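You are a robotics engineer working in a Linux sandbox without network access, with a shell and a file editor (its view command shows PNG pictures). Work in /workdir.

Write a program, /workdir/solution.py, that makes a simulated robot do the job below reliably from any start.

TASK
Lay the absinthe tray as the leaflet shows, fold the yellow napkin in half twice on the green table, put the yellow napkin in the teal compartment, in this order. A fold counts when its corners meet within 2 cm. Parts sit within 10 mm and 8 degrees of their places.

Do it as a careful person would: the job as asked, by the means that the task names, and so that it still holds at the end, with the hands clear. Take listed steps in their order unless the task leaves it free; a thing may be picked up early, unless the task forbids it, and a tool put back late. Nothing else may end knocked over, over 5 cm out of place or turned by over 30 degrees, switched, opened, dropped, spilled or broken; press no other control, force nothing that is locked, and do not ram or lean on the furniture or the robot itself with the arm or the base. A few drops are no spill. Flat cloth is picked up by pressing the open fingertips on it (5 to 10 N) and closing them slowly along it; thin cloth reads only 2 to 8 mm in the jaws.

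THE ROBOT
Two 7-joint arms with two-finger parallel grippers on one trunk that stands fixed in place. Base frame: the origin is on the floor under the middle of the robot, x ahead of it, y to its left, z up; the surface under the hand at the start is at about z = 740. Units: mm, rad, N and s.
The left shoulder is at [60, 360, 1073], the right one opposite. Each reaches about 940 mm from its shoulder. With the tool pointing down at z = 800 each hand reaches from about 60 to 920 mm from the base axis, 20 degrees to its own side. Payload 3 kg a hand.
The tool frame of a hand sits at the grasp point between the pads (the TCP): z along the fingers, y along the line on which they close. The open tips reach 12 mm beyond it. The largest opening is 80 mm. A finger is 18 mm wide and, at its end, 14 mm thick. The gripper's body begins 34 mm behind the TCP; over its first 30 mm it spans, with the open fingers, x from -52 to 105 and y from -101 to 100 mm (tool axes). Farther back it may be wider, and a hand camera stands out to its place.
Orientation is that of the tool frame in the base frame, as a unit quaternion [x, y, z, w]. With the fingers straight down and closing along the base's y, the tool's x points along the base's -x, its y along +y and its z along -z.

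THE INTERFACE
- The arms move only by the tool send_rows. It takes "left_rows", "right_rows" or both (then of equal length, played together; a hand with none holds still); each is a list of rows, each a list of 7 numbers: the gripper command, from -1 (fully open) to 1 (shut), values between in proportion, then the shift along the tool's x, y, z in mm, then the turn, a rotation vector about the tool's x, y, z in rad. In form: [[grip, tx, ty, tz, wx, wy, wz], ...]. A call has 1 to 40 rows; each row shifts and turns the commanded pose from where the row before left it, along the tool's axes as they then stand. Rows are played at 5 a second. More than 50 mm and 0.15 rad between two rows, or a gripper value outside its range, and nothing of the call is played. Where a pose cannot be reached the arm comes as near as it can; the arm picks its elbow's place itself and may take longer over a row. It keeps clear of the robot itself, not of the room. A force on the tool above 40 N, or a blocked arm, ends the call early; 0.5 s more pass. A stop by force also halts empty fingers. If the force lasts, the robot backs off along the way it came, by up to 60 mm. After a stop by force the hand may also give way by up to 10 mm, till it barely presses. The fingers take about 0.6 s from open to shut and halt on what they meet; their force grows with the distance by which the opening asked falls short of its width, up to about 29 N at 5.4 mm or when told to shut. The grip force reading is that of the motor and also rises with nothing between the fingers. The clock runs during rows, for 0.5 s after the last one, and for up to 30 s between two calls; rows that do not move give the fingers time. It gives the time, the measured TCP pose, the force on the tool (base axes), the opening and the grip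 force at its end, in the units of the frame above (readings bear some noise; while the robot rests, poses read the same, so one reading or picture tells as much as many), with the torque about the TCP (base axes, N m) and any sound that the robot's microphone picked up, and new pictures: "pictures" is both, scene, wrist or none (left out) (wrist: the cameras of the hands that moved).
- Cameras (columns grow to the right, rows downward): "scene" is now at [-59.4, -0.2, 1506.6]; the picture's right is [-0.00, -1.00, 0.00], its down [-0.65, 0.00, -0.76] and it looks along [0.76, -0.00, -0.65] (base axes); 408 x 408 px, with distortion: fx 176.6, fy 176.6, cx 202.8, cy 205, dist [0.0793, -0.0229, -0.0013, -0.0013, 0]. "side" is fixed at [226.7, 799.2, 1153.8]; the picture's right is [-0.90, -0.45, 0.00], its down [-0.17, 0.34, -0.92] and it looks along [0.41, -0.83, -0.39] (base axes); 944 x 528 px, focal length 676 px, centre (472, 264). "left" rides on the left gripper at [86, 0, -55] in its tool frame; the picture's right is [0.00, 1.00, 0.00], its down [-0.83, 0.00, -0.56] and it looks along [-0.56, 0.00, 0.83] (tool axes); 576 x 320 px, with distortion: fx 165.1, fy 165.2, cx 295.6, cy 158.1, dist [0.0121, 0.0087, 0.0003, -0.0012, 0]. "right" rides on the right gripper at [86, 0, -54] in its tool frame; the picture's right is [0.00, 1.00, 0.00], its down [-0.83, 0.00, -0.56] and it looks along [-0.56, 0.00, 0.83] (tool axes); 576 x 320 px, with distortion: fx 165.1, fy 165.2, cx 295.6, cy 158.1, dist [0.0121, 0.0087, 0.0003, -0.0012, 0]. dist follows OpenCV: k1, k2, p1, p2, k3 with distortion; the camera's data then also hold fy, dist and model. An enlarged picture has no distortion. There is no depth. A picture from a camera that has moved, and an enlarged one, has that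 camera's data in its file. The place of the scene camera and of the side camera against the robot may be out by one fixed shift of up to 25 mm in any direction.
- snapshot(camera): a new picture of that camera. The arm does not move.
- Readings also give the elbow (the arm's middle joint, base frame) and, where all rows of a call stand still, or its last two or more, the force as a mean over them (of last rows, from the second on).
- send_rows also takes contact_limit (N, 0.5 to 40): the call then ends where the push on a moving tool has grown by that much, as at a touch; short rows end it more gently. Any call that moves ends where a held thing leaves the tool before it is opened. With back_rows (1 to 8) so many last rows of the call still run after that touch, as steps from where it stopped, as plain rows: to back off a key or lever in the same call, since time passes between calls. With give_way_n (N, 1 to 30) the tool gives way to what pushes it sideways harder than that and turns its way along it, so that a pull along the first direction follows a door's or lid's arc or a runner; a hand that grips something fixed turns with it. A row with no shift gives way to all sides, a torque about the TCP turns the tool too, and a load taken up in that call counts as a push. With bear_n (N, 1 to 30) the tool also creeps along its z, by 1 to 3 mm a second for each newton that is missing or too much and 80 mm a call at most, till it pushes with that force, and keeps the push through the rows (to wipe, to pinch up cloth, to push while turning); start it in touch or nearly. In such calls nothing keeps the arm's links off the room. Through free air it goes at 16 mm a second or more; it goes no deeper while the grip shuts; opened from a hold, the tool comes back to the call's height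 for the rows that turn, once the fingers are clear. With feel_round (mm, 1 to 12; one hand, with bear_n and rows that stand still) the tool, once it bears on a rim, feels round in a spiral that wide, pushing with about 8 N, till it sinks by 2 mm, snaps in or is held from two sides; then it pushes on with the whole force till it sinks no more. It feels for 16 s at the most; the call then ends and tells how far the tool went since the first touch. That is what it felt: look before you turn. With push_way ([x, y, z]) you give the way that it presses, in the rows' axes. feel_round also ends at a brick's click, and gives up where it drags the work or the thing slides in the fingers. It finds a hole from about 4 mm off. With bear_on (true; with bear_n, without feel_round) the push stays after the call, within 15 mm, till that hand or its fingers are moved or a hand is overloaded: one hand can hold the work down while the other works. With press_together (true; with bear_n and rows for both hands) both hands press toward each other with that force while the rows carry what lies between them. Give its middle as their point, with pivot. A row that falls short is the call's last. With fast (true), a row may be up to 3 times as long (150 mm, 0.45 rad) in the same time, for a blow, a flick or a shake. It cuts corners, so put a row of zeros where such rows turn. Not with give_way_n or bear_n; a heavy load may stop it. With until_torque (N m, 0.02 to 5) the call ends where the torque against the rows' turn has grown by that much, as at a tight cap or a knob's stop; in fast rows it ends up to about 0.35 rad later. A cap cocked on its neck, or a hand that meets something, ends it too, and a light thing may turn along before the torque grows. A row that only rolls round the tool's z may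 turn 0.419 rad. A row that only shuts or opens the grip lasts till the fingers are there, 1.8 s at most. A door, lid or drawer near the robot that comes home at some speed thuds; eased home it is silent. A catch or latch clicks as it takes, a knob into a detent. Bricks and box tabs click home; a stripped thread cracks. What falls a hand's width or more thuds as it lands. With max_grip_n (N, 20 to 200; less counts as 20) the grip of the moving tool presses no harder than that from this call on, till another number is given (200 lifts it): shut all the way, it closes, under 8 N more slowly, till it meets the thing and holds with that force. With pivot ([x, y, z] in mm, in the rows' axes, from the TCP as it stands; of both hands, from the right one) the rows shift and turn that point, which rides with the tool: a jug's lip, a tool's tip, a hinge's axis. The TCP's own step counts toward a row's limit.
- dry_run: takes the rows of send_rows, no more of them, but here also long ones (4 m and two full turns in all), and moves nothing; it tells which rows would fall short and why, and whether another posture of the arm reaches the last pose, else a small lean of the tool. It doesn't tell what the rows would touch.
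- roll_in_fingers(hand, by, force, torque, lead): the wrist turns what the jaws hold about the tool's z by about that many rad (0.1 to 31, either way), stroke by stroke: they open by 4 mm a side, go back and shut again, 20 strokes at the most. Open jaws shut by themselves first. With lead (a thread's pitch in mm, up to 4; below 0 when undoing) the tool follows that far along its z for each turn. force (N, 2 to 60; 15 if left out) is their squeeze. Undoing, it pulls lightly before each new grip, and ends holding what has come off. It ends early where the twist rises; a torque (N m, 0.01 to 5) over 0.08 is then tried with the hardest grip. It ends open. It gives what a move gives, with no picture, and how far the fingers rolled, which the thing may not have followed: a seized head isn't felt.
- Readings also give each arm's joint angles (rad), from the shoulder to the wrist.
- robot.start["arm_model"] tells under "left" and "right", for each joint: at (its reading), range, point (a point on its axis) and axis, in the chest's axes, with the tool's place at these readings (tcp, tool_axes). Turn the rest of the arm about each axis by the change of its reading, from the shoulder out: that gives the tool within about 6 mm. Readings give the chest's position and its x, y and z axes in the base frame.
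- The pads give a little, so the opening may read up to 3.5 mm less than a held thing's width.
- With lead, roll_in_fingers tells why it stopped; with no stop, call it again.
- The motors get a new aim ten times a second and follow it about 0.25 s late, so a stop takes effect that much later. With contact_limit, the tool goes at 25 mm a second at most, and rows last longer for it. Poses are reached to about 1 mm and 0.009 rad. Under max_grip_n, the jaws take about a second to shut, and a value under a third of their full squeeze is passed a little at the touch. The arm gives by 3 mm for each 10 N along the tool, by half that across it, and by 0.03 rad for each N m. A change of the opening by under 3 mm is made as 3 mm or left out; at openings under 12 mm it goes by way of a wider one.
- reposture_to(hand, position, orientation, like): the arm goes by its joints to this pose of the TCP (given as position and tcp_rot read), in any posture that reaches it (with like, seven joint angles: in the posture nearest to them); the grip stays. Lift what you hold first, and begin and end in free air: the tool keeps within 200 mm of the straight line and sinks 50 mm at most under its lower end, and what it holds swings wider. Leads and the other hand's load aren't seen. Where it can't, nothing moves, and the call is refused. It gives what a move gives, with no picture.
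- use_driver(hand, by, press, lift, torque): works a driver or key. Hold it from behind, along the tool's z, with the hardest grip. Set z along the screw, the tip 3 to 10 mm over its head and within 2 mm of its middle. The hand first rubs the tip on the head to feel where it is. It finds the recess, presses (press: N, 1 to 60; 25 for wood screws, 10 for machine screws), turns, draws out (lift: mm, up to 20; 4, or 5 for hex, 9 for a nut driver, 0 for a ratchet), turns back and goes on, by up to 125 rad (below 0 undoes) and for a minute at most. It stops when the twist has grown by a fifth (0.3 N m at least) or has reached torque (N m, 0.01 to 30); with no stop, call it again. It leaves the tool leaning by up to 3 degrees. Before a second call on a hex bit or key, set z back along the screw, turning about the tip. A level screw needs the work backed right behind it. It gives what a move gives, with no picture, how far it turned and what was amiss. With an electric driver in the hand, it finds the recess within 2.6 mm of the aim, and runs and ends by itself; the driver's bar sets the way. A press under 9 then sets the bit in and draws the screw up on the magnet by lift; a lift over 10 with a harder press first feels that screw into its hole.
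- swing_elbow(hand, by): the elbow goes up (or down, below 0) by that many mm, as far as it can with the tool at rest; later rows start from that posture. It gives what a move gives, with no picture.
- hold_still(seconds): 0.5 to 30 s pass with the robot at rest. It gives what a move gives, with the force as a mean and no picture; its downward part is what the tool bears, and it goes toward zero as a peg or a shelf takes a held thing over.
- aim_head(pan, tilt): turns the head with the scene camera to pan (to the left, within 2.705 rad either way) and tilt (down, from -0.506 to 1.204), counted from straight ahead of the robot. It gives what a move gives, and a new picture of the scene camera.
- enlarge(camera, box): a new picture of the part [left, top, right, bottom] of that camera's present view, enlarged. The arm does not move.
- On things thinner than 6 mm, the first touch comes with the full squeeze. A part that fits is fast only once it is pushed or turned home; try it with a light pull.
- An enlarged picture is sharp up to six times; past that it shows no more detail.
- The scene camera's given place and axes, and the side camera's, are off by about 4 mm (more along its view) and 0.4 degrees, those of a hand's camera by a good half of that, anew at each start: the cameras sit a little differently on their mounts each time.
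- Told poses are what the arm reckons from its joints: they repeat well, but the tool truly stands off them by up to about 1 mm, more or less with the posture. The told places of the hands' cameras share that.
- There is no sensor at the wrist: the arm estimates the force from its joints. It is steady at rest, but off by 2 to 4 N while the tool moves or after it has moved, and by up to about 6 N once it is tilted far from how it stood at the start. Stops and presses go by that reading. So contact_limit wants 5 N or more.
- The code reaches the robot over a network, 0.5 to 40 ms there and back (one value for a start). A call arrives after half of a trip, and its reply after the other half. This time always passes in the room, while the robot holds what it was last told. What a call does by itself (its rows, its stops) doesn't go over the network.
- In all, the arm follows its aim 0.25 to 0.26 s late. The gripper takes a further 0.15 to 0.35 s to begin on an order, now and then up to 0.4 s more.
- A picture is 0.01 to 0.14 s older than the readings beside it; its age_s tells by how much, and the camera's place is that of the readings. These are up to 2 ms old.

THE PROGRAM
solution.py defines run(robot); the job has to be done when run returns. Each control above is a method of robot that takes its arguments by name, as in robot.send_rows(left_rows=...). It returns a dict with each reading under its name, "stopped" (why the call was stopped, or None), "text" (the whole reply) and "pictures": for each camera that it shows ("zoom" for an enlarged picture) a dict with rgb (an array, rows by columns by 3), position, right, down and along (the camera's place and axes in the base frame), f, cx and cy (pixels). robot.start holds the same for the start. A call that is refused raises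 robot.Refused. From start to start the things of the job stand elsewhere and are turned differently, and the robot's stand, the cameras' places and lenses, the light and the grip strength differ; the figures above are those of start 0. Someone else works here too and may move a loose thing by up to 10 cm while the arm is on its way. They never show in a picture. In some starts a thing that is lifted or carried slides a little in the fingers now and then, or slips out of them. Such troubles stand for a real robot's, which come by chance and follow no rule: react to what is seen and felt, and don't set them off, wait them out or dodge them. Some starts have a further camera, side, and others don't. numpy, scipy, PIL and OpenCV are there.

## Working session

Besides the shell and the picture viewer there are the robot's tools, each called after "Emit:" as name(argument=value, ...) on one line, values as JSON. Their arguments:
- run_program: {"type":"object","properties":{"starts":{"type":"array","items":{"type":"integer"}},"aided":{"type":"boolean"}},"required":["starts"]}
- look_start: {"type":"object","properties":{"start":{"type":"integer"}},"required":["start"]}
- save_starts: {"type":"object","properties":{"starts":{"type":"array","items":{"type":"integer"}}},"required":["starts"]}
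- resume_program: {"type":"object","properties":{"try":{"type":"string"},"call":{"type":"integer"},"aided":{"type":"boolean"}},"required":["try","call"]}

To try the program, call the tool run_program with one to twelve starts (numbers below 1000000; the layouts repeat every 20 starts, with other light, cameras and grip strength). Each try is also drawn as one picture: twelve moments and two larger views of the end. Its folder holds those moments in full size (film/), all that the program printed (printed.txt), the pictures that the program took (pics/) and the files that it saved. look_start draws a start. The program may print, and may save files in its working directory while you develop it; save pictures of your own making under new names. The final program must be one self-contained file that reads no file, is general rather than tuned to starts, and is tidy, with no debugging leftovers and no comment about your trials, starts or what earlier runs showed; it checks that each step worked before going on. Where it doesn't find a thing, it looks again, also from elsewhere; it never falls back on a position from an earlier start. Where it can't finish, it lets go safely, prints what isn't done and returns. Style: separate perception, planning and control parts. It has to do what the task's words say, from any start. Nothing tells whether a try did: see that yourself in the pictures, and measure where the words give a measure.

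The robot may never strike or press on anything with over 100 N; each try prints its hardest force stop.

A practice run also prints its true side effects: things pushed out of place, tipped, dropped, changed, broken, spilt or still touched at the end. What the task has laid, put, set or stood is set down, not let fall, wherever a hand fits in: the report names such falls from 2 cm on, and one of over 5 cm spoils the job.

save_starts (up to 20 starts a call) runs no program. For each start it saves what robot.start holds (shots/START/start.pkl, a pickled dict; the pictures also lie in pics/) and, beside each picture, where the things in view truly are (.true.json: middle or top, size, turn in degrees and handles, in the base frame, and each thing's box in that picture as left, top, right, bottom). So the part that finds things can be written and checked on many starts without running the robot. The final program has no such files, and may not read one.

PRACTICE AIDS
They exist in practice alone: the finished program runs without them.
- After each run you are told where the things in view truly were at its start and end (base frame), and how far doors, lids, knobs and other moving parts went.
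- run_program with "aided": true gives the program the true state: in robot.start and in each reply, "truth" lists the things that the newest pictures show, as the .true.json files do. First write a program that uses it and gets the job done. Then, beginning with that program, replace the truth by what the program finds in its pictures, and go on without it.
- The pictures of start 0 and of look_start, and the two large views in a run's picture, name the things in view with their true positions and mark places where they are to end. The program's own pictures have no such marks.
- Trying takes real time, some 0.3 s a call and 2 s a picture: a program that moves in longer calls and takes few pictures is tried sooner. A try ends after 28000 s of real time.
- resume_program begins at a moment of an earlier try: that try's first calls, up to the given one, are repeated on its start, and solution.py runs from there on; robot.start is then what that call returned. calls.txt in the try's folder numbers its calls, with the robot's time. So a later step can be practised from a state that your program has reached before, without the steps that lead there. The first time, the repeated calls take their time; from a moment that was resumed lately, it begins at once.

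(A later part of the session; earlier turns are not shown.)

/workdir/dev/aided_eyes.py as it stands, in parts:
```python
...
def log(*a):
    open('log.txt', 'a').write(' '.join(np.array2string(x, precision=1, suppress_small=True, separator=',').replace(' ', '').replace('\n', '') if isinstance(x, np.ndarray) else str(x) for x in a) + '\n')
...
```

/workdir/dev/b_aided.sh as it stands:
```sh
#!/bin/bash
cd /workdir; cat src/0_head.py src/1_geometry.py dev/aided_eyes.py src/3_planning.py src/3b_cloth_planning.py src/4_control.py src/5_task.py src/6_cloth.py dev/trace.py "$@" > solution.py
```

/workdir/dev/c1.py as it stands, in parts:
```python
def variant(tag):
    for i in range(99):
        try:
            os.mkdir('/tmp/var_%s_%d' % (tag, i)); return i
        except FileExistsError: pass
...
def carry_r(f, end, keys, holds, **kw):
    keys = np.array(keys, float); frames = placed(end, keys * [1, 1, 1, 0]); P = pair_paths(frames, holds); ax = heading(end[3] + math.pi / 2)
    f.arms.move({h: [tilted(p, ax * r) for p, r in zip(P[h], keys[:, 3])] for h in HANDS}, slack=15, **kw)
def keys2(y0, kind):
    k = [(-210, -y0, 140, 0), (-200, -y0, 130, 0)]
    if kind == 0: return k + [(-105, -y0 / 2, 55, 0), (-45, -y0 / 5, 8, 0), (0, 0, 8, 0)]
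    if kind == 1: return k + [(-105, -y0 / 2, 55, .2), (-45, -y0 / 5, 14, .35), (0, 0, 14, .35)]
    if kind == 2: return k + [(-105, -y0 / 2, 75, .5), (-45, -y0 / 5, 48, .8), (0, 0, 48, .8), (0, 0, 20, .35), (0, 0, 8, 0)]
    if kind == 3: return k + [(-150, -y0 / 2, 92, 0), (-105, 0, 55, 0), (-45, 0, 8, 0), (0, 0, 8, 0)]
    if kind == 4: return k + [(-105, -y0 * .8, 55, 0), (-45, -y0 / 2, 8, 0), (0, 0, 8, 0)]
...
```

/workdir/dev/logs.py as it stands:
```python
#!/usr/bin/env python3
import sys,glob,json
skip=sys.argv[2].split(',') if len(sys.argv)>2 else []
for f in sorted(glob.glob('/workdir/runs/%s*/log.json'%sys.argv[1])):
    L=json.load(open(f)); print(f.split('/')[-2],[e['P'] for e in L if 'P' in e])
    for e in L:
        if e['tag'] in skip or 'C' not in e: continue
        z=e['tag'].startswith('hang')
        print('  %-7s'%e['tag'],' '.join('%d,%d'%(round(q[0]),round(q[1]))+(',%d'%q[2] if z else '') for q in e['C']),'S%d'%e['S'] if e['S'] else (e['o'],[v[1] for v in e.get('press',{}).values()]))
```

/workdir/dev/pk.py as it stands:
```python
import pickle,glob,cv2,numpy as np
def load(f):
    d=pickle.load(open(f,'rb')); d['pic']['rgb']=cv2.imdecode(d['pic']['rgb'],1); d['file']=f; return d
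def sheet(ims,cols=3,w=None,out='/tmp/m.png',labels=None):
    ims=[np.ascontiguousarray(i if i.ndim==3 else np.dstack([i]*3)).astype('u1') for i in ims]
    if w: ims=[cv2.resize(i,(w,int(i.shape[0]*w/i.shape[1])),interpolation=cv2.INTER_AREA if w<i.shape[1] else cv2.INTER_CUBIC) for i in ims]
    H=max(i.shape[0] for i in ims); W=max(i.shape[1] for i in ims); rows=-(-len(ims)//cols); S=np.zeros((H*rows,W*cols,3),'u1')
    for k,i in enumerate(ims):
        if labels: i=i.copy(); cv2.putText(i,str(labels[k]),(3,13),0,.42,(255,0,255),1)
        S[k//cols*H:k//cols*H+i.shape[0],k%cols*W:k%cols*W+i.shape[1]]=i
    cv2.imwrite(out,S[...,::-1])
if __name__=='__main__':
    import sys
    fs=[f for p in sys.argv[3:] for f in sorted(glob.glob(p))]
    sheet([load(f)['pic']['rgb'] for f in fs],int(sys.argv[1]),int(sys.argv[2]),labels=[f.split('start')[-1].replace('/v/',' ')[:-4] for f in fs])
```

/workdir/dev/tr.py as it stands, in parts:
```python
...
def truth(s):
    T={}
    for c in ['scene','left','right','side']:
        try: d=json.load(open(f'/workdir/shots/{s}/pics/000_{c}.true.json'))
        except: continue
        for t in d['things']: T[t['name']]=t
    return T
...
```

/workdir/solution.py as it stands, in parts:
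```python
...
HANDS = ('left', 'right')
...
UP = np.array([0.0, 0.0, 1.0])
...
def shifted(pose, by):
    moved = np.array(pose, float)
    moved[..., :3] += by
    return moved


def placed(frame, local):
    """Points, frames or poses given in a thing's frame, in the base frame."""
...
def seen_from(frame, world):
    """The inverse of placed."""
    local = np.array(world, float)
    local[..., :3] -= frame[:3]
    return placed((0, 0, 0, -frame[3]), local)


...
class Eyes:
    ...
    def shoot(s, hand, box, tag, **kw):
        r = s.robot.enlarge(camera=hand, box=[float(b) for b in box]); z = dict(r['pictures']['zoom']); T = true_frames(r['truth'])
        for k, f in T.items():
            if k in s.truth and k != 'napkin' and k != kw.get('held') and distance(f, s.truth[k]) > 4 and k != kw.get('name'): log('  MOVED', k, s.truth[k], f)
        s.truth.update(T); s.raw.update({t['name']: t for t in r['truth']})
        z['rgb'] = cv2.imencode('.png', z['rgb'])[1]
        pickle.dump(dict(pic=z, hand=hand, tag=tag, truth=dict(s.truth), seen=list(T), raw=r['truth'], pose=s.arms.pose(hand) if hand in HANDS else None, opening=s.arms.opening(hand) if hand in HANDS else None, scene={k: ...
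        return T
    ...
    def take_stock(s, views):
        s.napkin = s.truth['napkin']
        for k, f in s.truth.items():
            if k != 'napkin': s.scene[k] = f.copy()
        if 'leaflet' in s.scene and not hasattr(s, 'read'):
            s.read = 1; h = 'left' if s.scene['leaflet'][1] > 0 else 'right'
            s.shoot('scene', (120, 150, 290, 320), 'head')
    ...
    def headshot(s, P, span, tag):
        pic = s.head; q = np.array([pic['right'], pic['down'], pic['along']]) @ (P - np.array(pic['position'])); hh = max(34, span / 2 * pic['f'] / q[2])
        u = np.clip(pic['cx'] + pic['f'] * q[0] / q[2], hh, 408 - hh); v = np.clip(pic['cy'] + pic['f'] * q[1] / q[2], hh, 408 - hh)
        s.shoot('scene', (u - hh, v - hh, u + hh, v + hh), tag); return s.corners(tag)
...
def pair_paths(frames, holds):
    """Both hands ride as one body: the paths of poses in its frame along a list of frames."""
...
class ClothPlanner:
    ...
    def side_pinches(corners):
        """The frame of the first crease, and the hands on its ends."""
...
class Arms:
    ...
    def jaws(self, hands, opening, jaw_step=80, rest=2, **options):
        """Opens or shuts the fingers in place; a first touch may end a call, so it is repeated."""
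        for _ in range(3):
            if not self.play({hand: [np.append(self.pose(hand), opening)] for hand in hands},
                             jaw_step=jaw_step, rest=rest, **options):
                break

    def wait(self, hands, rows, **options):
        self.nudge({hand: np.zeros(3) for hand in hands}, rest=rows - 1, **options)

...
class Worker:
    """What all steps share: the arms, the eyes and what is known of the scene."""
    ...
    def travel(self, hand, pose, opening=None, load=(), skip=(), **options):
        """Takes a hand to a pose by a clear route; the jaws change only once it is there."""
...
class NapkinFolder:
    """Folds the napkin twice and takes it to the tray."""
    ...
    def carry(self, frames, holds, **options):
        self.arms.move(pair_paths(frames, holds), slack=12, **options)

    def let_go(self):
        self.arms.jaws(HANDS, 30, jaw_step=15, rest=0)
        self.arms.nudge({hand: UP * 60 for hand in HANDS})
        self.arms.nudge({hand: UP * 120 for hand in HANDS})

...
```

```bash
cd /workdir; for d in runs/062*; do echo == $d; grep "VAR\|NAP strip\|NAP lay\|DIAG\|clamp\|centre\|Trouble\|Error\|MOVED\|Unfin" $d/log.txt | sed 's/ at \[.*open/ o/; s/ t [0-9.]*$//' | cut -c1-120; done
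```

```text
== runs/062_start300
VAR 10
  MOVED glass [692.,263.,740.,-3.] [772.,292.,720.,0.7]
NAP strip S 303.3 [[152,-5,10],[-148,-2,-8],[-151,2,-8],[146,5,4]] o 30.4 30.4
NAP lay_0_3 S 15.1 [[7,-7,-1],[-5,-1,1],[-4,3,0],[2,5,-1]] o 4.5 3.1
NAP lay_25_3 S 9.7 [[4,-1,-1],[-3,-4,1],[-3,0,0],[1,5,-1]] o 4.2 3.1
NAP lay_45_3 S 8.8 [[4,-1,-1],[-3,-4,1],[-3,1,0],[1,4,-1]] o 4.2 3.1
NAP lay_65_3 S 21.9 [[6,8,-1],[-5,-11,1],[-4,-6,0],[3,8,0]] o 4.2 3.1
NAP lay_65_0 S 22.2 [[5,8,0],[-6,-11,1],[-4,-6,0],[4,9,0]] o 4.2 3.1
NAP lay_20_3 S 15.8 [[4,2,0],[-4,-7,0],[-3,-2,0],[3,7,0]] o 4.2 3.1
DIAG free S 16.6 [[-5,-2,-1],[8,-2,1],[4,0,0],[-7,4,-1]]
    if not f.clamp(f.push_to_edge()): raise Trouble('clamp')
    raise Trouble(f'the {hand} hand fell short')
<run_path>.Trouble: the right hand fell short
== runs/062_start301
VAR 0
  MOVED saucer [469.,252.,740.,-2.] [376.,277.,740.,-2.]
NAP strip S 307.1 [[154,-7,0],[-149,1,1],[-153,4,0],[147,2,0]] o 30.4 30.4
NAP lay_0_3 S 17.1 [[7,-8,-1],[-5,3,1],[-3,4,0],[2,1,-1]] o 3.5 2.9
NAP lay_25_3 S 14.0 [[7,-6,-1],[-4,0,1],[-3,4,0],[0,2,-1]] o 3.5 2.9
NAP lay_45_3 S 8.5 [[5,1,-1],[-2,-3,1],[-2,0,0],[0,2,-1]] o 3.5 2.9
NAP lay_65_3 S 8.8 [[5,-2,-1],[-4,-1,1],[-2,1,0],[1,2,-1]] o 3.5 2.6
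NAP lay_65_0 S 8.8 [[5,0,-1],[-4,-1,1],[-4,2,0],[2,-1,0]] o 3.5 2.9
NAP lay_38_3 S 8.3 [[4,3,-1],[-2,-2,1],[-2,0,0],[1,-2,0]] o 3.5 2.9
DIAG free S 8.5 [[-5,-1,-1],[3,1,1],[1,1,0],[0,-1,0]]
clamp lean 32 open 5.8
DIAG down S 13.1 [[-1,-4,-7],[1,3,4],[0,2,2],[0,-1,1]]
DIAG rel0 S 9.4 [[3,-6,-1],[-1,2,1],[-1,2,0],[0,2,-1]]
clamp lean 32 open 3.2
DIAG down S 9.1 [[-2,-6,1],[1,3,0],[0,2,-1],[1,1,-1]]
DIAG rel1 S 20.3 [[8,-9,-1],[-7,4,2],[-4,3,0],[3,1,-1]]
clamp lean 32 open 5.8
DIAG down S 15.8 [[-1,-6,8],[1,3,-6],[1,3,-4],[0,1,2]]
DIAG rel2 S 29.2 [[13,-12,-1],[-10,5,2],[-6,5,1],[3,2,-1]]
   centre [-6.9,-14.3,3.] [43.8,-4.2,-19.8]
== runs/062_start304
VAR 6
NAP strip S 305.7 [[154,-8,0],[-150,1,0],[-152,5,0],[147,1,0]] o 30.1 30.2
NAP lay_25_3 S 28.1 [[13,-13,0],[-5,-2,0],[-5,8,0],[-3,7,0]] o 2.8 2.8
NAP lay_45_3 S 29.1 [[10,-14,0],[-3,-1,0],[-4,11,1],[-2,4,0]] o 2.8 2.8
NAP lay_65_3 S 28.0 [[13,-8,0],[-4,-5,0],[-6,11,0],[-3,2,0]] o 2.9 2.8
NAP lay_65_0 S 19.2 [[12,2,0],[-4,-9,0],[-6,7,0],[-2,-1,0]] o 2.8 2.8
NAP lay_0_3 S 14.7 [[8,1,-1],[-4,-5,0],[-4,8,1],[0,-3,0]] o 3.2 2.8
NAP lay_0_3 S 13.5 [[6,-1,-1],[-3,-4,1],[-3,9,1],[1,-4,0]] o 3.4 2.8
DIAG free S 13.5 [[-4,-4,-1],[5,-2,1],[-3,9,1],[2,-3,0]]
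clamp lean 32 open 5.2
DIAG down S 12.6 [[2,-4,-6],[-1,-3,6],[-1,7,0],[0,-1,1]]
DIAG rel0 S 21.0 [[2,-9,-1],[0,-2,0],[-6,11,1],[4,0,-1]]
clamp lean 32 open 3.9
DIAG down S 19.3 [[1,-8,1],[0,-2,1],[-1,9,-6],[0,1,3]]
DIAG rel1 S 24.8 [[8,-10,-1],[-4,0,1],[-7,10,1],[3,0,-1]]
clamp lean 32 open 3.3
DIAG down S 27.2 [[0,-13,6],[0,1,-2],[0,10,-7],[0,2,2]]
DIAG rel2 S 33.8 [[13,-14,-6],[-9,1,4],[-9,10,4],[5,3,-2]]
   centre [-5.9,-5.5,3.] [45.7,1.9,-15.5]
== runs/062_start305
VAR 4
NAP strip S 307.8 [[154,-7,0],[-149,1,1],[-153,5,0],[148,1,0]] o 30.4 30.4
NAP lay_65_0 S 15.1 [[6,-1,-1],[-6,-4,1],[-4,-1,0],[4,6,-1]] o 3.3 2.6
NAP lay_0_3 S 17.4 [[6,-8,-1],[-6,2,2],[-4,6,1],[3,0,-1]] o 3.3 2.6
NAP lay_25_3 S 14.1 [[6,-5,-1],[-5,2,1],[-3,6,0],[3,-3,-1]] o 3.3 2.6
NAP lay_45_3 S 13.7 [[6,-4,-1],[-6,2,1],[-3,5,0],[2,-3,-1]] o 3.0 2.6
NAP lay_65_3 S 15.0 [[7,-5,-1],[-5,1,1],[-4,5,0],[1,-1,-1]] o 3.0 2.6
NAP lay_65_3 S 16.2 [[7,-7,-1],[-5,2,1],[-3,6,0],[2,-2,-1]] o 3.0 2.6
DIAG free S 16.2 [[0,-9,-1],[2,5,1],[-2,7,0],[0,-2,-1]]
clamp lean 32 open 3.0
DIAG down S 17.1 [[2,-10,-2],[-1,4,4],[0,7,-1],[0,-2,-1]]
DIAG rel1 S 19.7 [[3,-11,-1],[-2,3,1],[-3,8,1],[2,0,-1]]
clamp lean 32 open 3.0
DIAG down S 18.1 [[-1,-10,3],[0,3,0],[0,7,-3],[1,1,1]]
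DIAG rel2 S 19.4 [[4,-10,3],[-6,1,-1],[-2,8,-2],[4,1,-1]]
clamp lean 32 open 3.3
DIAG down S 21.6 [[-1,-10,6],[-1,2,-4],[2,8,-6],[0,1,4]]
DIAG rel0 S 28.8 [[10,-13,0],[-10,2,2],[-5,11,0],[5,1,-2]]
   centre [3.5,16.9,3.] [45.9,-0.9,-19.5]
== runs/062_start308
VAR 9
NAP strip S 307.9 [[155,-7,1],[-148,0,0],[-153,6,0],[146,1,0]] o 30.4 30.2
NAP lay_65_0 S 10.4 [[5,-5,-1],[-3,-4,1],[-1,4,0],[0,5,-1]] o 3.1 2.6
NAP lay_0_3 S 19.9 [[7,-10,-1],[-5,1,1],[-2,8,0],[-1,1,-1]] o 3.1 2.6
NAP lay_25_3 S 20.0 [[6,-10,-1],[-3,0,1],[-3,8,1],[0,2,-1]] o 3.1 2.6
NAP lay_45_3 S 15.6 [[5,-6,0],[-2,-2,0],[-3,7,0],[1,0,0]] o 3.1 2.6
NAP lay_65_3 S 15.6 [[5,-6,0],[-3,-2,0],[-3,8,0],[1,0,0]] o 3.1 2.6
NAP lay_65_3 S 11.2 [[4,-3,-1],[-3,-3,1],[-2,6,0],[1,-1,-1]] o 3.1 2.6
DIAG free S 11.2 [[-1,-5,-1],[4,0,1],[-2,6,0],[-1,-1,-1]]
clamp lean 32 open 3.1
DIAG down S 11.8 [[1,-5,-2],[-2,0,7],[0,6,-3],[1,-1,-3]]
DIAG rel0 S 14.9 [[2,-7,-1],[1,2,1],[-4,6,1],[1,0,-1]]
clamp lean 32 open 6.0
DIAG down S 15.3 [[1,-7,3],[-1,3,2],[-1,5,-5],[1,-1,-1]]
DIAG rel1 S 23.4 [[11,-10,-2],[-5,4,2],[-6,6,0],[1,-1,0]]
clamp lean 32 open 3.4
DIAG down S 22.2 [[0,-11,8],[0,6,-3],[0,6,-6],[0,-2,1]]
DIAG rel2 S 28.4 [[13,-11,-2],[-10,6,2],[-8,8,0],[5,-2,0]]
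   centre [-8.1,-3.6,3.] [48.2,-0.8,-19.5]
== runs/062_start319
VAR 8
NAP strip S 306.4 [[155,-6,1],[-148,0,0],[-151,6,0],[145,0,0]] o 30.1 30.2
NAP lay_65_3 S 52.7 [[10,5,0],[-5,-22,0],[-11,-13,0],[6,30,0]] o 4.2 2.2
NAP lay_65_0 S 54.7 [[10,7,0],[-6,-23,0],[-11,-13,0],[7,30,0]] o 4.2 2.2
NAP lay_0_3 S 32.2 [[8,-5,0],[-3,-11,0],[-7,-4,0],[2,21,0]] o 3.9 2.2
NAP lay_25_3 S 30.0 [[8,-6,0],[-3,-11,0],[-7,-2,0],[1,19,0]] o 3.8 2.2
NAP lay_45_3 S 39.4 [[9,-4,0],[-4,-15,0],[-8,-5,0],[3,24,0]] o 4.0 2.2
NAP lay_0_3 S 27.9 [[9,-12,0],[-1,-5,1],[-6,4,0],[-2,14,0]] o 3.8 2.2
DIAG free S 28.2 [[0,-15,0],[5,-3,2],[3,7,0],[-8,12,0]]
clamp lean 32 open 3.3
DIAG down S 26.9 [[-1,-14,-2],[-2,-2,10],[0,5,2],[2,11,-9]]
DIAG rel2 S 26.9 [[2,-16,4],[0,0,0],[2,7,-1],[-4,9,-2]]
clamp lean 32 open 3.4
DIAG down S 28.0 [[-1,-17,2],[-1,0,0],[0,7,2],[1,10,-4]]
DIAG rel0 S 31.0 [[10,-17,1],[-6,0,1],[0,7,-1],[-4,11,-2]]
clamp lean 32 open 5.9
DIAG down S 29.4 [[-2,-19,5],[0,2,-4],[0,7,1],[1,10,-3]]
DIAG rel1 S 33.5 [[14,-20,-3],[-11,1,2],[-1,9,5],[-2,10,-5]]
   centre [-7.2,-1.6,5.] [41.2,-2.9,-15.2]
== runs/062_start320
VAR 5
  MOVED glass [692.,263.,740.,-3.] [703.,331.,720.,1.4]
NAP strip S 304.0 [[154,-4,14],[-146,-2,-5],[-149,3,-5],[141,3,-5]] o 30.2 30.2
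NAP lay_0_3 S 26.0 [[8,-12,-2],[-3,-2,1],[-4,10,0],[-1,4,0]] o 5.2 2.6
NAP lay_25_3 S 26.6 [[8,-11,-1],[-2,-7,0],[-4,13,1],[-2,5,1]] o 5.2 2.6
NAP lay_45_3 S 25.4 [[7,-10,-2],[-1,-5,1],[-4,13,0],[-2,2,1]] o 5.5 2.6
NAP lay_65_3 S 25.1 [[8,-9,-2],[-1,-7,0],[-4,13,0],[-2,2,1]] o 3.8 2.6
NAP lay_65_0 S 25.8 [[8,-8,-2],[-2,-5,2],[-5,14,0],[-1,0,0]] o 3.5 2.9
NAP lay_65_3 S 26.8 [[8,-10,-2],[-2,-3,2],[-6,13,0],[0,0,1]] o 2.9 2.6
DIAG free S 28.7 [[1,-14,-2],[4,-1,2],[-5,14,0],[0,0,1]]
clamp lean 32 open 3.2
DIAG down S 23.8 [[1,-12,0],[-6,1,6],[3,11,-6],[2,1,0]]
DIAG rel2 S 26.3 [[3,-13,0],[-1,1,1],[-5,11,-4],[3,1,2]]
clamp lean 32 open 3.2
DIAG down S 27.6 [[0,-15,3],[-1,3,0],[1,11,-6],[1,0,4]]
DIAG rel0 S 34.0 [[9,-17,2],[-7,4,-2],[-6,13,-4],[4,1,4]]
clamp lean 32 open 3.2
DIAG down S 34.5 [[2,-19,8],[-1,6,-6],[0,12,-7],[-2,1,5]]
DIAG rel1 S 45.6 [[14,-23,0],[-16,11,-2],[-5,13,-2],[7,-1,4]]
   centre [-5.,0.8,3.] [38.6,1.,-17.5]
== runs/062_start321
VAR 7
NAP strip S 306.4 [[154,-6,0],[-150,1,1],[-152,4,0],[148,1,0]] o 30.3 30.3
NAP lay_45_3 S 20.1 [[4,1,0],[-4,-7,0],[-2,-5,0],[2,12,1]] o 4.1 3.1
NAP lay_65_3 S 17.1 [[4,2,0],[-4,-7,2],[-2,-3,0],[1,9,0]] o 4.1 3.1
NAP lay_65_0 S 9.2 [[5,0,-1],[-3,-4,1],[-1,0,0],[0,5,-1]] o 3.7 3.1
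NAP lay_0_3 S 8.3 [[4,-2,-1],[-4,0,1],[-1,3,0],[2,0,-1]] o 3.7 3.1
NAP lay_25_3 S 6.7 [[4,-1,-1],[-3,-1,1],[-1,2,0],[0,0,0]] o 3.7 3.1
NAP lay_25_3 S 9.2 [[5,2,-1],[-4,-1,1],[-2,2,0],[2,-2,0]] o 3.7 3.1
DIAG free S 8.3 [[-4,-2,-1],[3,2,1],[0,3,0],[1,-2,0]]
clamp lean 32 open 4.8
DIAG down S 13.7 [[1,-3,-6],[-1,3,6],[0,3,0],[0,-2,-1]]
DIAG rel1 S 7.7 [[1,-4,0],[-1,2,0],[-2,3,0],[1,-1,0]]
clamp lean 32 open 3.4
DIAG down S 8.8 [[1,-5,2],[0,2,0],[0,3,-2],[0,-1,0]]
DIAG rel2 S 13.6 [[5,-7,-1],[-4,2,1],[-2,5,0],[2,0,-1]]
clamp lean 32 open 3.4
DIAG down S 16.2 [[-1,-9,6],[0,3,-3],[0,4,-3],[1,1,1]]
DIAG rel0 S 17.1 [[6,-8,1],[-7,1,0],[-2,6,-1],[3,1,-1]]
   centre [-4.8,-9.6,3.] [40.7,1.5,-16.2]
== runs/062_start324
VAR 11
NAP strip S 306.4 [[153,-6,0],[-149,1,1],[-153,4,0],[148,1,0]] o 30.0 30.0
NAP lay_25_3 S 12.2 [[6,-4,-1],[-6,0,1],[-2,1,0],[2,2,-1]] o 3.6 2.6
NAP lay_45_3 S 14.0 [[7,-5,-1],[-3,1,1],[-3,5,0],[0,0,-1]] o 3.5 2.8
NAP lay_65_3 S 10.8 [[7,-1,-1],[-4,0,1],[-3,2,0],[0,-1,0]] o 3.5 2.8
NAP lay_65_0 S 11.2 [[7,-1,-1],[-4,-1,1],[-4,3,0],[1,-1,0]] o 3.5 2.8
NAP lay_0_3 S 17.0 [[7,-6,-1],[-5,2,1],[-5,6,0],[2,-3,-1]] o 3.4 2.8
NAP lay_65_3 S 10.4 [[5,3,-1],[-3,-3,1],[-3,1,0],[1,-1,0]] o 3.4 2.8
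DIAG free S 11.4 [[-7,-1,-1],[4,0,1],[2,3,0],[0,-1,0]]
clamp lean 32 open 5.8
DIAG down S 19.2 [[1,-3,-9],[-1,-1,10],[0,3,1],[1,1,-1]]
DIAG rel2 S 9.3 [[-2,-6,-1],[2,2,1],[0,3,0],[0,0,-1]]
clamp lean 32 open 3.2
DIAG down S 9.3 [[2,-5,-2],[-1,1,3],[-1,3,0],[0,0,0]]
DIAG rel0 S 17.7 [[6,-10,-1],[-4,5,2],[-3,5,0],[0,0,0]]
clamp lean 32 open 3.4
DIAG down S 20.3 [[5,-11,4],[-3,5,0],[-2,7,-2],[0,0,0]]
DIAG rel1 S 31.4 [[11,-12,-1],[-11,10,2],[-2,5,1],[3,-2,-1]]
   centre [1.6,-15.,3.] [45.2,-6.8,-19.8]
== runs/062_start325
VAR 3
NAP strip S 305.6 [[154,-5,0],[-149,-2,0],[-152,4,0],[147,2,0]] o 30.2 30.2
NAP lay_65_3 S 17.1 [[9,-6,0],[-3,-4,2],[-5,4,0],[-1,6,0]] o 3.4 3.1
NAP lay_65_0 S 22.1 [[8,-8,-1],[-4,-2,1],[-6,8,0],[1,2,-1]] o 3.4 3.1
NAP lay_0_3 S 20.0 [[7,-8,-1],[-5,1,1],[-2,9,1],[1,-1,-1]] o 3.5 2.9
NAP lay_25_3 S 23.6 [[8,-9,-1],[-4,-2,0],[-5,11,1],[1,0,-1]] o 3.4 3.1
NAP lay_45_3 S 22.6 [[7,-9,-1],[-3,-2,0],[-5,10,1],[1,1,-1]] o 3.4 3.1
NAP lay_65_3 S 19.3 [[6,-6,-1],[-3,-4,0],[-5,9,1],[1,1,-1]] o 3.4 3.1
DIAG free S 20.2 [[-1,-10,-1],[4,-1,0],[-2,10,1],[-1,0,-1]]
clamp lean 32 open 3.4
DIAG down S 17.1 [[4,-8,-2],[-6,-2,8],[0,9,-2],[2,1,-4]]
DIAG rel0 S 21.0 [[3,-10,-1],[0,-1,1],[-4,10,1],[1,2,-1]]
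clamp lean 32 open 3.4
DIAG down S 20.3 [[1,-11,2],[-1,-1,2],[0,9,-4],[1,3,0]]
DIAG rel1 S 28.7 [[10,-13,-1],[-8,0,1],[-6,11,1],[4,2,-1]]
clamp lean 32 open 3.4
DIAG down S 26.9 [[-1,-12,9],[-1,1,-5],[1,10,-7],[0,2,3]]
DIAG rel2 S 31.7 [[13,-14,-1],[-12,0,2],[-7,11,1],[5,2,-1]]
   centre [1.8,12.2,3.] [44.9,-0.6,-19.8]
== runs/062_start328
VAR 2
NAP strip S 305.6 [[153,-6,0],[-149,0,0],[-152,1,0],[148,5,0]] o 30.4 30.1
NAP lay_45_3 S 12.2 [[6,-6,-1],[-4,0,1],[-2,2,0],[-1,4,-1]] o 3.9 2.8
NAP lay_65_3 S 14.2 [[6,-6,-1],[-2,-3,1],[-3,5,0],[-1,4,-1]] o 3.9 2.8
NAP lay_65_0 S 14.2 [[6,-6,-1],[-3,-3,1],[-3,5,0],[-1,3,-1]] o 3.9 3.0
NAP lay_0_3 S 17.5 [[7,-8,-1],[-5,1,1],[-2,7,0],[0,0,-1]] o 3.9 2.8
NAP lay_25_3 S 18.3 [[7,-7,-1],[-5,1,1],[-3,8,0],[1,-1,-1]] o 3.7 2.8
NAP lay_65_3 S 17.3 [[7,-7,-1],[-4,-1,1],[-3,7,0],[-1,1,-1]] o 3.9 2.8
DIAG free S 17.1 [[-1,-9,-1],[3,1,1],[-2,8,0],[0,1,-1]]
clamp lean 32 open 6.2
DIAG down S 15.2 [[5,-8,-4],[-2,0,7],[-2,6,-2],[0,1,-1]]
DIAG rel2 S 16.2 [[2,-8,-1],[0,0,1],[-4,7,1],[2,1,-1]]
clamp lean 32 open 3.5
DIAG down S 17.1 [[3,-9,-1],[-1,-1,1],[-2,7,-3],[0,3,2]]
DIAG rel0 S 25.7 [[9,-11,-2],[-7,3,2],[-7,9,1],[5,-1,-1]]
clamp lean 32 open 3.5
DIAG down S 24.9 [[2,-12,8],[-1,3,-6],[-1,9,-6],[0,0,4]]
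DIAG rel1 S 32.0 [[13,-13,0],[-12,3,0],[-9,10,0],[7,0,0]]
   centre [-2.6,-9.1,3.] [45.3,-3.5,-18.5]
== runs/062_start339
VAR 1
NAP strip S 306.4 [[153,-7,0],[-149,1,1],[-153,4,0],[148,2,0]] o 30.4 30.4
NAP lay_25_3 S 13.2 [[6,-6,-1],[-4,2,1],[-2,3,0],[1,1,-1]] o 3.8 3.1
NAP lay_45_3 S 13.1 [[6,-6,-1],[-3,0,1],[-2,4,0],[0,3,-1]] o 3.8 3.0
NAP lay_65_3 S 9.2 [[4,-3,-1],[-3,-2,1],[-1,1,0],[-1,4,-1]] o 3.8 3.0
NAP lay_65_0 S 10.5 [[4,-1,-1],[-2,-4,1],[-2,-1,0],[0,6,-1]] o 3.8 3.1
NAP lay_0_3 S 18.0 [[9,-7,-1],[-5,2,1],[-4,6,0],[0,-1,-1]] o 3.8 2.9
NAP lay_65_3 S 9.1 [[5,-3,-1],[-3,-1,1],[-2,3,0],[-1,1,-1]] o 3.8 2.9
DIAG free S 10.2 [[-2,-6,-1],[2,2,1],[0,4,0],[0,1,-1]]
clamp lean 32 open 5.8
DIAG down S 7.7 [[2,-4,-3],[-1,-1,3],[-1,3,0],[0,2,-1]]
DIAG rel1 S 11.6 [[4,-7,-1],[-3,2,2],[-1,3,0],[1,2,-1]]
clamp lean 32 open 3.4
DIAG down S 10.8 [[2,-6,3],[-1,1,-2],[-1,3,-1],[0,1,-1]]
DIAG rel2 S 20.1 [[8,-9,-1],[-8,2,2],[-2,5,0],[1,1,0]]
clamp lean 32 open 3.5
DIAG down S 18.4 [[1,-11,6],[-1,3,-5],[-1,6,-2],[0,2,0]]
DIAG rel0 S 26.6 [[13,-12,-2],[-10,3,2],[-4,8,0],[2,1,0]]
   centre [-7.,6.,3.] [47.5,-1.5,-19.5]
```

```bash
cd /workdir; python3 dev/pk.py 4 380 'runs/062*/v/002*' ; cat > dev/wid.py <<'E'
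import glob,re,numpy as np,json
R=[]
for f in sorted(glob.glob('/workdir/runs/06[1-9]*/log.txt')+glob.glob('/workdir/runs/059*/log.txt')):
    for l in open(f):
        m=re.match(r'NAP (lay\S*|held) S (\S+) (\S+)',l)
        if m:
            C=np.array(json.loads(m[3])); y=C[:,1]; W=max((y[0]+y[3])/2,(y[1]+y[2])/2)-y.min(); R.append((W,float(m[2]),y[1]-y[0],C[0,0]-C[1,0]))
R=np.array(R)
for lo,hi in ((0,5),(5,7),(7,9),(9,11),(11,13),(13,16),(16,99)):
    s=R[(R[:,0]>=lo)&(R[:,0]<hi),1]; print(lo,hi,len(s),np.sort(s).round().astype(int))
E
python3 dev/wid.py
```

```text
0 5 15 [ 7  8  8  8  9  9  9  9  9 10 10 11 11 11 12]
5 7 10 [ 9  9 10 10 10 14 15 15 16 17]
7 9 14 [12 13 13 13 14 14 14 14 14 15 15 16 18 19]
9 11 12 [12 14 14 15 16 16 16 17 17 17 19 19]
11 13 15 [15 16 16 17 17 17 18 18 18 18 19 22 25 26 28]
13 16 13 [19 20 20 20 20 20 22 23 24 25 27 27 28]
16 99 16 [22 22 26 28 29 30 32 39 44 50 51 51 53 54 55 94]
```

View /tmp/m.png

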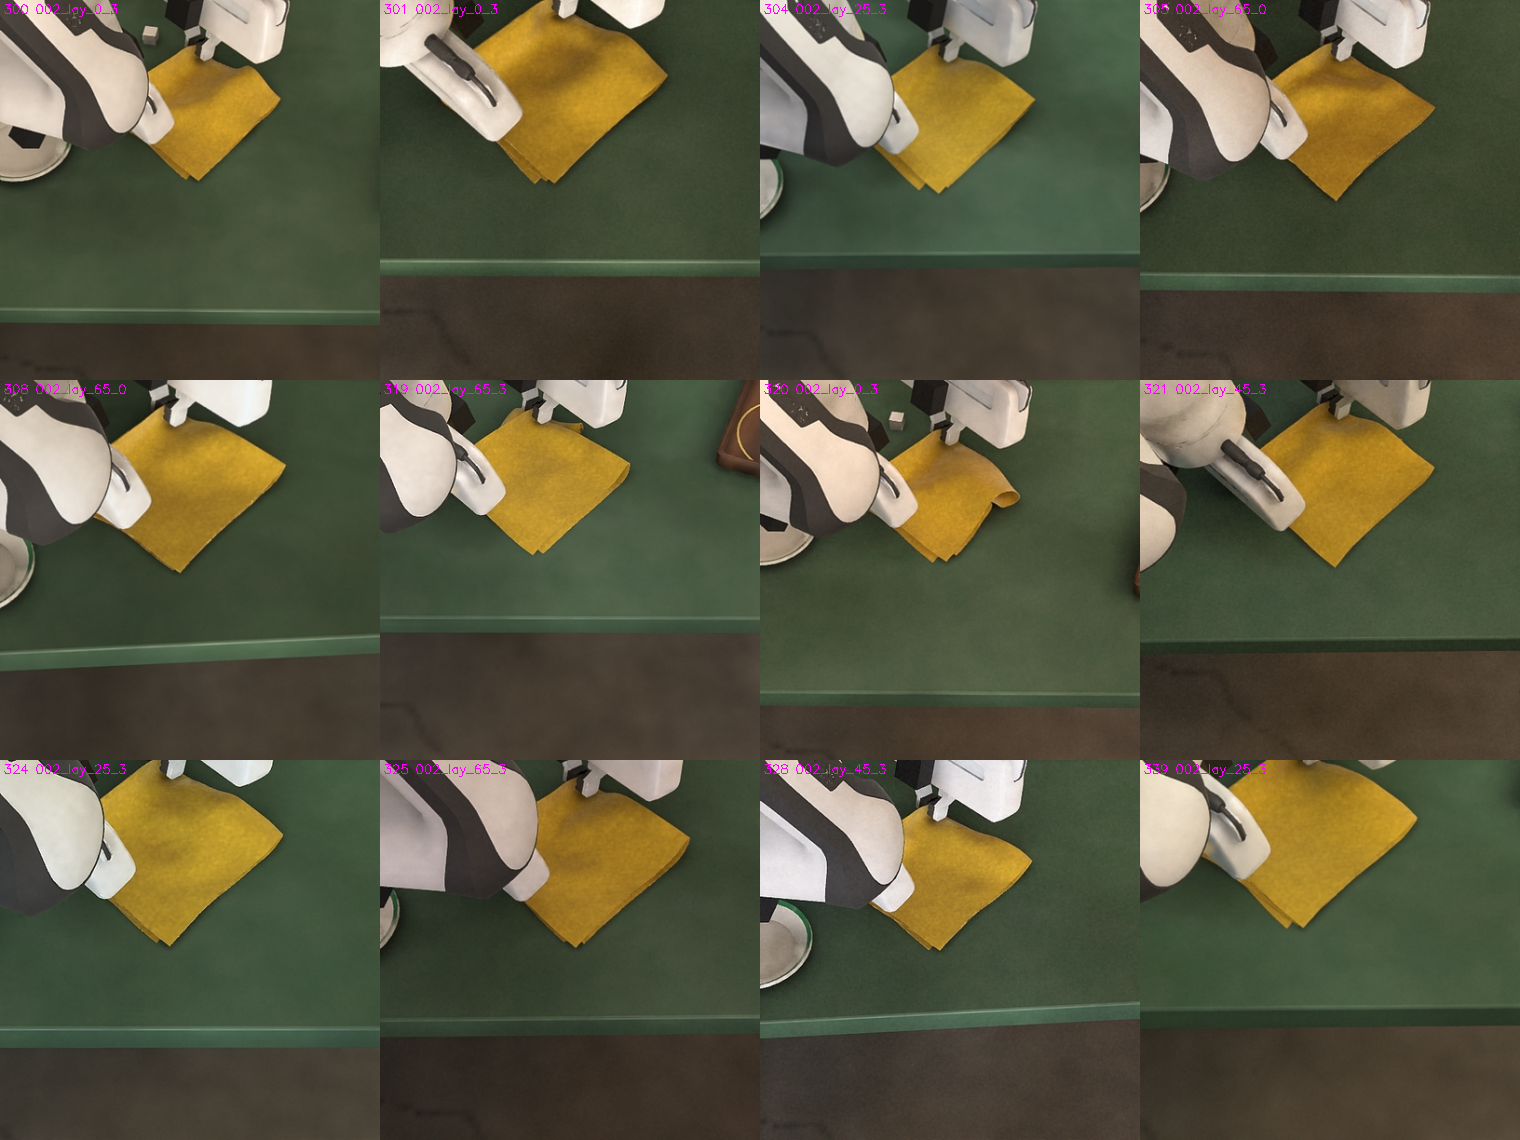

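```bash
cd /workdir; grep -n "fold1[a-z]*(" dev/e*.py | cut -c1-170 | head -50; for r in 01 02 03; do python3 dev/logs.py $r 2>/dev/null | grep -B1 "^  f1" | grep -v "^--" | paste - - | cut -c1-150; done | head -70
```

```text
dev/e10.py:5:    fold1r(d,[front+175,0],th,drag=drag)
dev/e12.py:6:    fold1r(d,[front+175,0],math.radians(-45))
dev/e13.py:6:    fold1r(d,[front+175,0],math.radians(-45),**q)
dev/e14.py:6:    fold1r(d,[front+185,0],math.radians(-45))
dev/e15.py:6:    fold1r(d,[front+175,0],math.radians(-45),away=True)
dev/e16.py:6:    fold1r(d,[front+165,0],math.radians(-45),away=True); home(d)
dev/e17.py:6:    fold1r(d,[front+165,0],math.radians(-45),away=True); home(d)
dev/e18.py:5:    fold1r(d,[front+165,0],math.radians(-45),away=True); home(d)
dev/e19.py:5:    fold1r(d,[front+165,0],math.radians(-45),away=True); home(d)
dev/e20.py:5:    fold1r(d,[front+165,0],math.radians(-45),away=True); home(d)
dev/e22.py:5:    fold1r(d,[front+165,0],math.radians(-45),away=True); home(d)
dev/e23.py:5:    fold1r(d,[front+165,0],math.radians(-45),away=True); home(d)
dev/e24.py:5:    fold1r(d,[front+165,0],math.radians(-45),away=True); home(d)
dev/e25.py:5:    fold1r(d,[front+165,0],math.radians(-45),away=True); home(d)
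dev/e30.py:5:    fold1r(d,[front+165,y],math.radians(-45),away=True,delta=[0,-3,-6][v%3]); home(d)
dev/e33.py:5:    fold1r(d,[front+165,0],math.radians(-45),away=True); home(d)
dev/e34.py:5:    fold1r(d,[front+165,0],math.radians(-45),away=True); home(d)
dev/e35.py:5:    fold1r(d,[front+165,0],math.radians(-45),away=True); home(d)
dev/e37.py:5:    fold1r(d,[front+165,0],math.radians(-45),away=True); home(d)
dev/e38.py:5:    fold1r(d,[front+165,0],math.radians(-45),away=True); home(d)
dev/e7.py:5:    ex,ey=fold1(d,-1)
023_start119 [{'atO': 3, 'shift': 3}]	  f1      155,-6 -148,-1 -152,6 145,1 S307
023_start19 [{'atO': 3, 'shift': 0, 'oc': -4}]	  f1      154,-6 -149,-1 -152,4 147,2 S307
023_start39 [{'atO': 3, 'shift': 3, 'oc': -4}]	  f1      154,-7 -149,3 -153,6 148,-1 S307
023_start59 [{'atO': 3, 'shift': 3}]	  f1      155,-8 -149,2 -154,6 148,0 S308
023_start79 [{'atO': 3, 'shift': 0}]	  f1      155,-5 -149,-2 -153,3 147,4 S307
023_start99 [{'atO': 3, 'shift': 0}]	  f1      154,-5 -150,0 -152,2 148,3 S306
025_start119 [{'atO': 0, 'FO': 6, 'FC': 3.5}]	  f1      155,-6 -148,-1 -152,6 145,1 S307
025_start139 [{'atO': 0, 'FO': 3, 'FC': 5}]	  f1      154,-6 -148,0 -152,5 146,1 S307
025_start159 [{'atO': -3, 'FO': 3, 'FC': 5}]	  f1      153,-6 -149,0 -152,4 148,2 S305
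025_start179 [{'atO': -3, 'FO': 6, 'FC': 2}]	  f1      154,-8 -149,2 -152,7 146,0 S305
025_start19 [{'atO': 0, 'FO': 3, 'FC': 3.5}]	  f1      154,-6 -150,0 -152,3 148,2 S306
025_start199 [{'atO': 0, 'FO': 6, 'FC': 2}]	  f1      154,-7 -149,2 -153,4 148,2 S306
025_start219 [{'atO': 0, 'FO': 3, 'FC': 2}]	  f1      155,-8 -148,2 -153,7 146,-1 S308
025_start239 [{'atO': 0, 'FO': 6, 'FC': 5}]	  f1      155,-8 -148,2 -153,7 146,-1 S308
025_start39 [{'atO': -3, 'FO': 6, 'FC': 5}]	  f1      154,-7 -148,1 -152,6 145,-1 S306
025_start59 [{'atO': -3, 'FO': 6, 'FC': 3.5}]	  f1      155,-8 -149,2 -154,6 148,0 S308
025_start79 [{'atO': -3, 'FO': 3, 'FC': 2}]	  f1      154,-5 -148,-1 -153,4 147,2 S307
025_start99 [{'atO': -3, 'FO': 3, 'FC': 3.5}]	  f1      154,-7 -149,0 -153,5 148,2 S307
029_start119 [{'mode': 'both', 'wc': 30, 'FC': 3.5}]	  f1      153,-6 -149,0 -151,4 147,3 S304
029_start139 [{'mode': 'both', 'wc': 30, 'FC': 3.5}]	  f1      154,-7 -148,0 -153,5 147,2 S307
029_start159 [{'rise': 25, 'wc': 28}]	  f1      153,-6 -149,0 -152,4 148,2 S305
029_start179 [{'rise': 25}]	  f1      154,-7 -149,2 -153,5 148,0 S306
029_start19 [{'rise': 50, 'atC': 110}]	  f1      154,-6 -149,0 -152,4 147,2 S307
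029_start199 [{'rise': 0}]	  f1      154,-7 -149,1 -152,5 146,1 S306
029_start219 [{'mode': 'both', 'atC': 140, 'wc': 60, 'FC': 3.5}]	  f1      155,-7 -148,1 -153,7 146,-1 S308
029_start239 [{'mode': 'both', 'atC': 140, 'wc': 60, 'FC': 3.5}]	  f1      155,-6 -149,0 -152,6 145,0 S307
029_start39 [{'rise': 50, 'atC': 110}]	  f1      154,-7 -149,3 -153,6 148,-1 S307
029_start59 [{'rise': 0}]	  f1      154,-7 -149,2 -153,4 148,2 S306
029_start79 [{'rise': 25}]	  f1      154,-5 -148,-1 -153,4 147,2 S307
029_start99 [{'rise': 25, 'wc': 28}]	  f1      154,-7 -149,0 -153,5 148,2 S307
030_start119 [[128, 4, 8, [28, 70]], [5.9, [1.1, -1.8]]]	  f1      153,-6 -149,0 -151,4 147,3 S304
030_start139 [[128, 4, 8, [42, 44]], [3.3, [2.8, -3.1]]]	  f1      154,-6 -148,0 -152,5 146,1 S307
030_start159 [[128, 1, 4, [42, 44]], [25.8, [1.1, -2.3]]]	  f1      154,-5 -148,-2 -152,4 146,2 S306
030_start179 [[128, 2, 7, [42, 44]], [9.7, [2.6, -2.6]]]	  f1      154,-7 -149,2 -153,5 148,0 S306
030_start19 [[116, 4, 8, [28, 70]], [9.7, [1.5, -2.3]]]	  f1      154,-6 -149,0 -152,4 147,2 S307
030_start199 [[116, 4, 8, [42, 44]], [16.4, [0.7, -1.4]]]	  f1      154,-7 -149,2 -153,4 148,2 S306
030_start219 [[116, 2, 7, [42, 44]], [2.9, [2.9, -0.9]]]	  f1      154,-7 -149,1 -150,7 145,-1 S305
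030_start239 [[116, 1, 4, [42, 44]], [6.0, [1.2, -3.3]]]	  f1      155,-6 -149,0 -152,6 145,0 S307
030_start39 [[128, 2, 7, [28, 70]], [9.5, [-0.4, -0.6]]]	  f1      154,-7 -149,3 -153,6 148,-1 S307
030_start59 [[128, 1, 4, [28, 70]], [5.2, [3.4, -0.9]]]	  f1      154,-7 -149,2 -153,4 148,2 S306
030_start79 [[116, 1, 4, [28, 70]], [7.8, [3.8, -3.1]]]	  f1      154,-5 -148,-1 -153,4 147,2 S307
030_start99 [[116, 2, 7, [28, 70]], [8.3, [2.7, 0.9]]]	  f1      154,-7 -149,0 -153,5 148,2 S307
031_start119 [[136, [35, 6, 10, 0, 0]], [9.2, [-0.2, -1.7]], [[754.7, 5.9], 2.6, False]]	  f1      153,-6 -149,0 -151,4 147,3 S304
031_start139 [[136, [35, 6, 10, 25]], [10.6, [4.4, -3.0]], [[754.1, 7.6], 3.2, False]]	  f1      154,-6 -148,0 -152,5 146,1 S307
031_start159 [[128, [35, 8]], [4.0, [2.7, -2.6]], [[754.4, 8.8], 4.6, False]]	  f1      154,-5 -148,-2 -152,4 146,2 S306
031_start179 [[136, [50, 8]], [7.6, [2.8, -1.8]], [[755.2, 7.7], 3.0, False]]	  f1      154,-7 -149,2 -153,5 148,0 S306
031_start19 [[128, [50, 4]], [10.7, [3.6, -1.8]], [[755.2, 3.5], 3.1, False]]	  f1      154,-6 -149,-1 -152,4 147,2 S307
031_start199 [[136, [35, 4]], [9.0, [1.5, 0.2]], [[755.0, 3.1], 4.3, False]]	  f1      154,-7 -149,2 -153,4 148,2 S306
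031_start219 [[136, [35, 8]], [10.2, [1.9, -4.8]], [[755.0, 9.6], 3.0, False]]	  f1      155,-8 -148,2 -153,7 146,-1 S308
031_start239 [[136, [50, 4]], [10.8, [1.3, -3.5]], [[756.1, 3.0], 3.0, False]]	  f1      155,-6 -149,0 -152,6 145,0 S307
031_start39 [[128, [35, 6, 10, 0, 0]], [10.8, [1.1, -0.8]], [[756.0, 4.7], 2.5, True]]	  f1      154,-6 -148,0 -152,6 146,0 S306
031_start59 [[128, [50, 8]], [10.4, [1.6, -0.2]], [[754.4, 6.2], 2.9, False]]	  f1      154,-7 -149,2 -153,4 148,2 S306
031_start79 [[128, [35, 4]], [6.2, [2.1, -2.8]], [[754.7, 5.5], 2.9, False]]	  f1      155,-6 -149,0 -152,6 146,-1 S306
031_start99 [[128, [35, 6, 10, 25]], [6.2, [3.1, -0.4]], [[755.5, 5.8], 4.8, False]]	  f1      154,-7 -149,0 -153,5 148,2 S307
032_start104 [0, [8.1, [-0.0, -2.4]]]	  f1      154,-7 -148,3 -152,6 146,-2 S306
032_start24 [5, [8.9, [1.6, -2.8]], [[754.6, 5.0], 3.1, False], [[755.5, 4.5], 2.0, False]]	  f1      154,-6 -149,2 -154,4 148,0 S307
032_start4 [3, [7.4, [1.3, -2.4]]]	  f1      153,-8 -149,2 -152,5 148,0 S305
032_start44 [1, [9.1, [1.1, -2.3]], [[755.1, 5.2], 6.4, False]]	  f1      154,-7 -148,1 -152,6 146,1 S305
032_start64 [4, [5.4, [0.8, -0.0]], [[754.9, 2.7], 4.9, False]]	  f1      154,-7 -149,2 -153,5 147,0 S307
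032_start84 [2, [7.5, [-0.3, -3.2]], [[755.2, 4.7], 2.7, False], [[754.6, 4.8], 0.0, False]]	  f1      153,-5 -150,0 -153,2 149,3 S306
```

```bash
cd /workdir; python3 - <<'E'
s=open('dev/c1.py').read()
s=s[:s.index('def keys2')]
s+='''
K1 = dict(
 base=([(-180,0,172,0),(-180,0,140,0),(-120,0,97,0),(0,0,6,0)],15),
 drag100=([(-240,0,172,0),(-240,0,140,0),(-180,0,97,0),(-60,0,6,0),(0,0,6,0)],15),
 drag0=([(-140,0,172,0),(-140,0,140,0),(-95,0,100,0),(0,0,6,0)],15),
 dragm=([(-120,0,172,0),(-120,0,140,0),(-85,0,100,0),(0,0,6,0)],15),
 high=([(-180,0,172,0),(-180,0,140,0),(-120,0,97,0),(0,0,40,0),(0,0,6,0)],15),
 fast=([(-180,0,172,0),(-180,0,150,0),(-120,0,97,0),(0,0,6,0)],48),
 skim=([(-280,0,172,0),(-280,0,150,0),(-180,0,125,0),(-100,0,80,0),(0,0,6,0)],30),
 pump=([(-200,0,172,0),(-200,0,140,0),(-140,0,97,0),(-30,0,6,0),(-30,0,60,0),(-15,0,6,0),(-15,0,60,0),(0,0,6,0)],15),
 slack=([(-180,0,172,0),(-180,0,140,0),(-120,0,97,0),(-10,0,6,0),(-50,0,6,0),(-5,0,6,0),(-50,0,6,0),(0,0,6,0)],15),
 back=([(-180,0,172,-.5),(-180,0,140,-.5),(-120,0,97,-.5),(-40,0,45,-.3),(0,0,6,0)],15),
 steep=([(-150,0,172,0),(-150,0,145,0),(-135,0,125,0),(-125,0,60,0),(-100,0,20,0),(0,0,6,0)],15),
 wig=([(-180,0,172,0),(-180,0,140,0),(-120,0,97,0),(-40,0,6,0),(-30,25,6,0),(-20,-25,6,0),(-10,25,6,0),(0,0,6,0)],15))
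def run(robot):
    import traceback
    try:
        v = variant('c3'); w = Worker(robot); f = NapkinFolder(w); w.eyes.shoot('scene', (60, 120, 348, 408), 'head'); w.eyes.read = 1; w.eyes.take_stock([])
        arms = f.arms; frame, holds = f.planner.side_pinches(f.eyes.truth['napkin'])
        for hand, path in pair_paths([shifted(frame, UP * 190)], holds).items(): f.worker.travel(hand, path[0], 60)
        f.carry([shifted(frame, UP * 50), shifted(frame, UP * 4)], holds, step=30)
        arms.wait(HANDS, 6, bear_n=7); arms.jaws(HANDS, 0, jaw_step=4, rest=0, bear_n=7); arms.wait(HANDS, 3)
        frame, holds = f.holds(frame[3]); end = placed(frame, (125, -30, 0, 0)); N = list(K1); N = (N[2 * v:] + N[:2 * v])[:8]
        for n in N:
            k, step = K1[n]; here = f.holds(frame[3])[0]
            f.carry([shifted(here, UP * (end[2] + 172 - here[2]))], holds, step=25); carry_r(f, end, k[:1], holds, step=25, rest=4)
            C = f.eyes.headshot(end[:3], 300, 'h') if n == N[0] else None
            if C is not None: log('HANG', seen_from([*C.mean(0), frame[3]], C).round(1))
            carry_r(f, end, k[1:], holds, step=step)
            C = f.eyes.headshot(end[:3], 300, 'l'); L = seen_from(frame, C); log('F1', n, 'a %.1f b %.1f' % (L[0, 0] - L[3, 0], L[1, 0] - L[2, 0]), 'c %.1f %.1f' % (L[0, 1] - L[3, 1], L[1, 1] - L[2, 1]), 'len %.0f' % (f.holds(0)[0] - [*C.mean(0), 0])[0])
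        f.let_go(); C = f.eyes.headshot(end[:3], 300, 'l'); L = seen_from(frame, C); log('F1 free', 'a %.1f b %.1f' % (L[0, 0] - L[3, 0], L[1, 0] - L[2, 0]))
    except Exception: log(traceback.format_exc()); print('EXC')
'''
open('dev/c3.py','w').write(s)
E
bash dev/b_aided.sh dev/c3.py; python3 -c "import ast;ast.parse(open('solution.py').read())"
```

```text
(no output)
```

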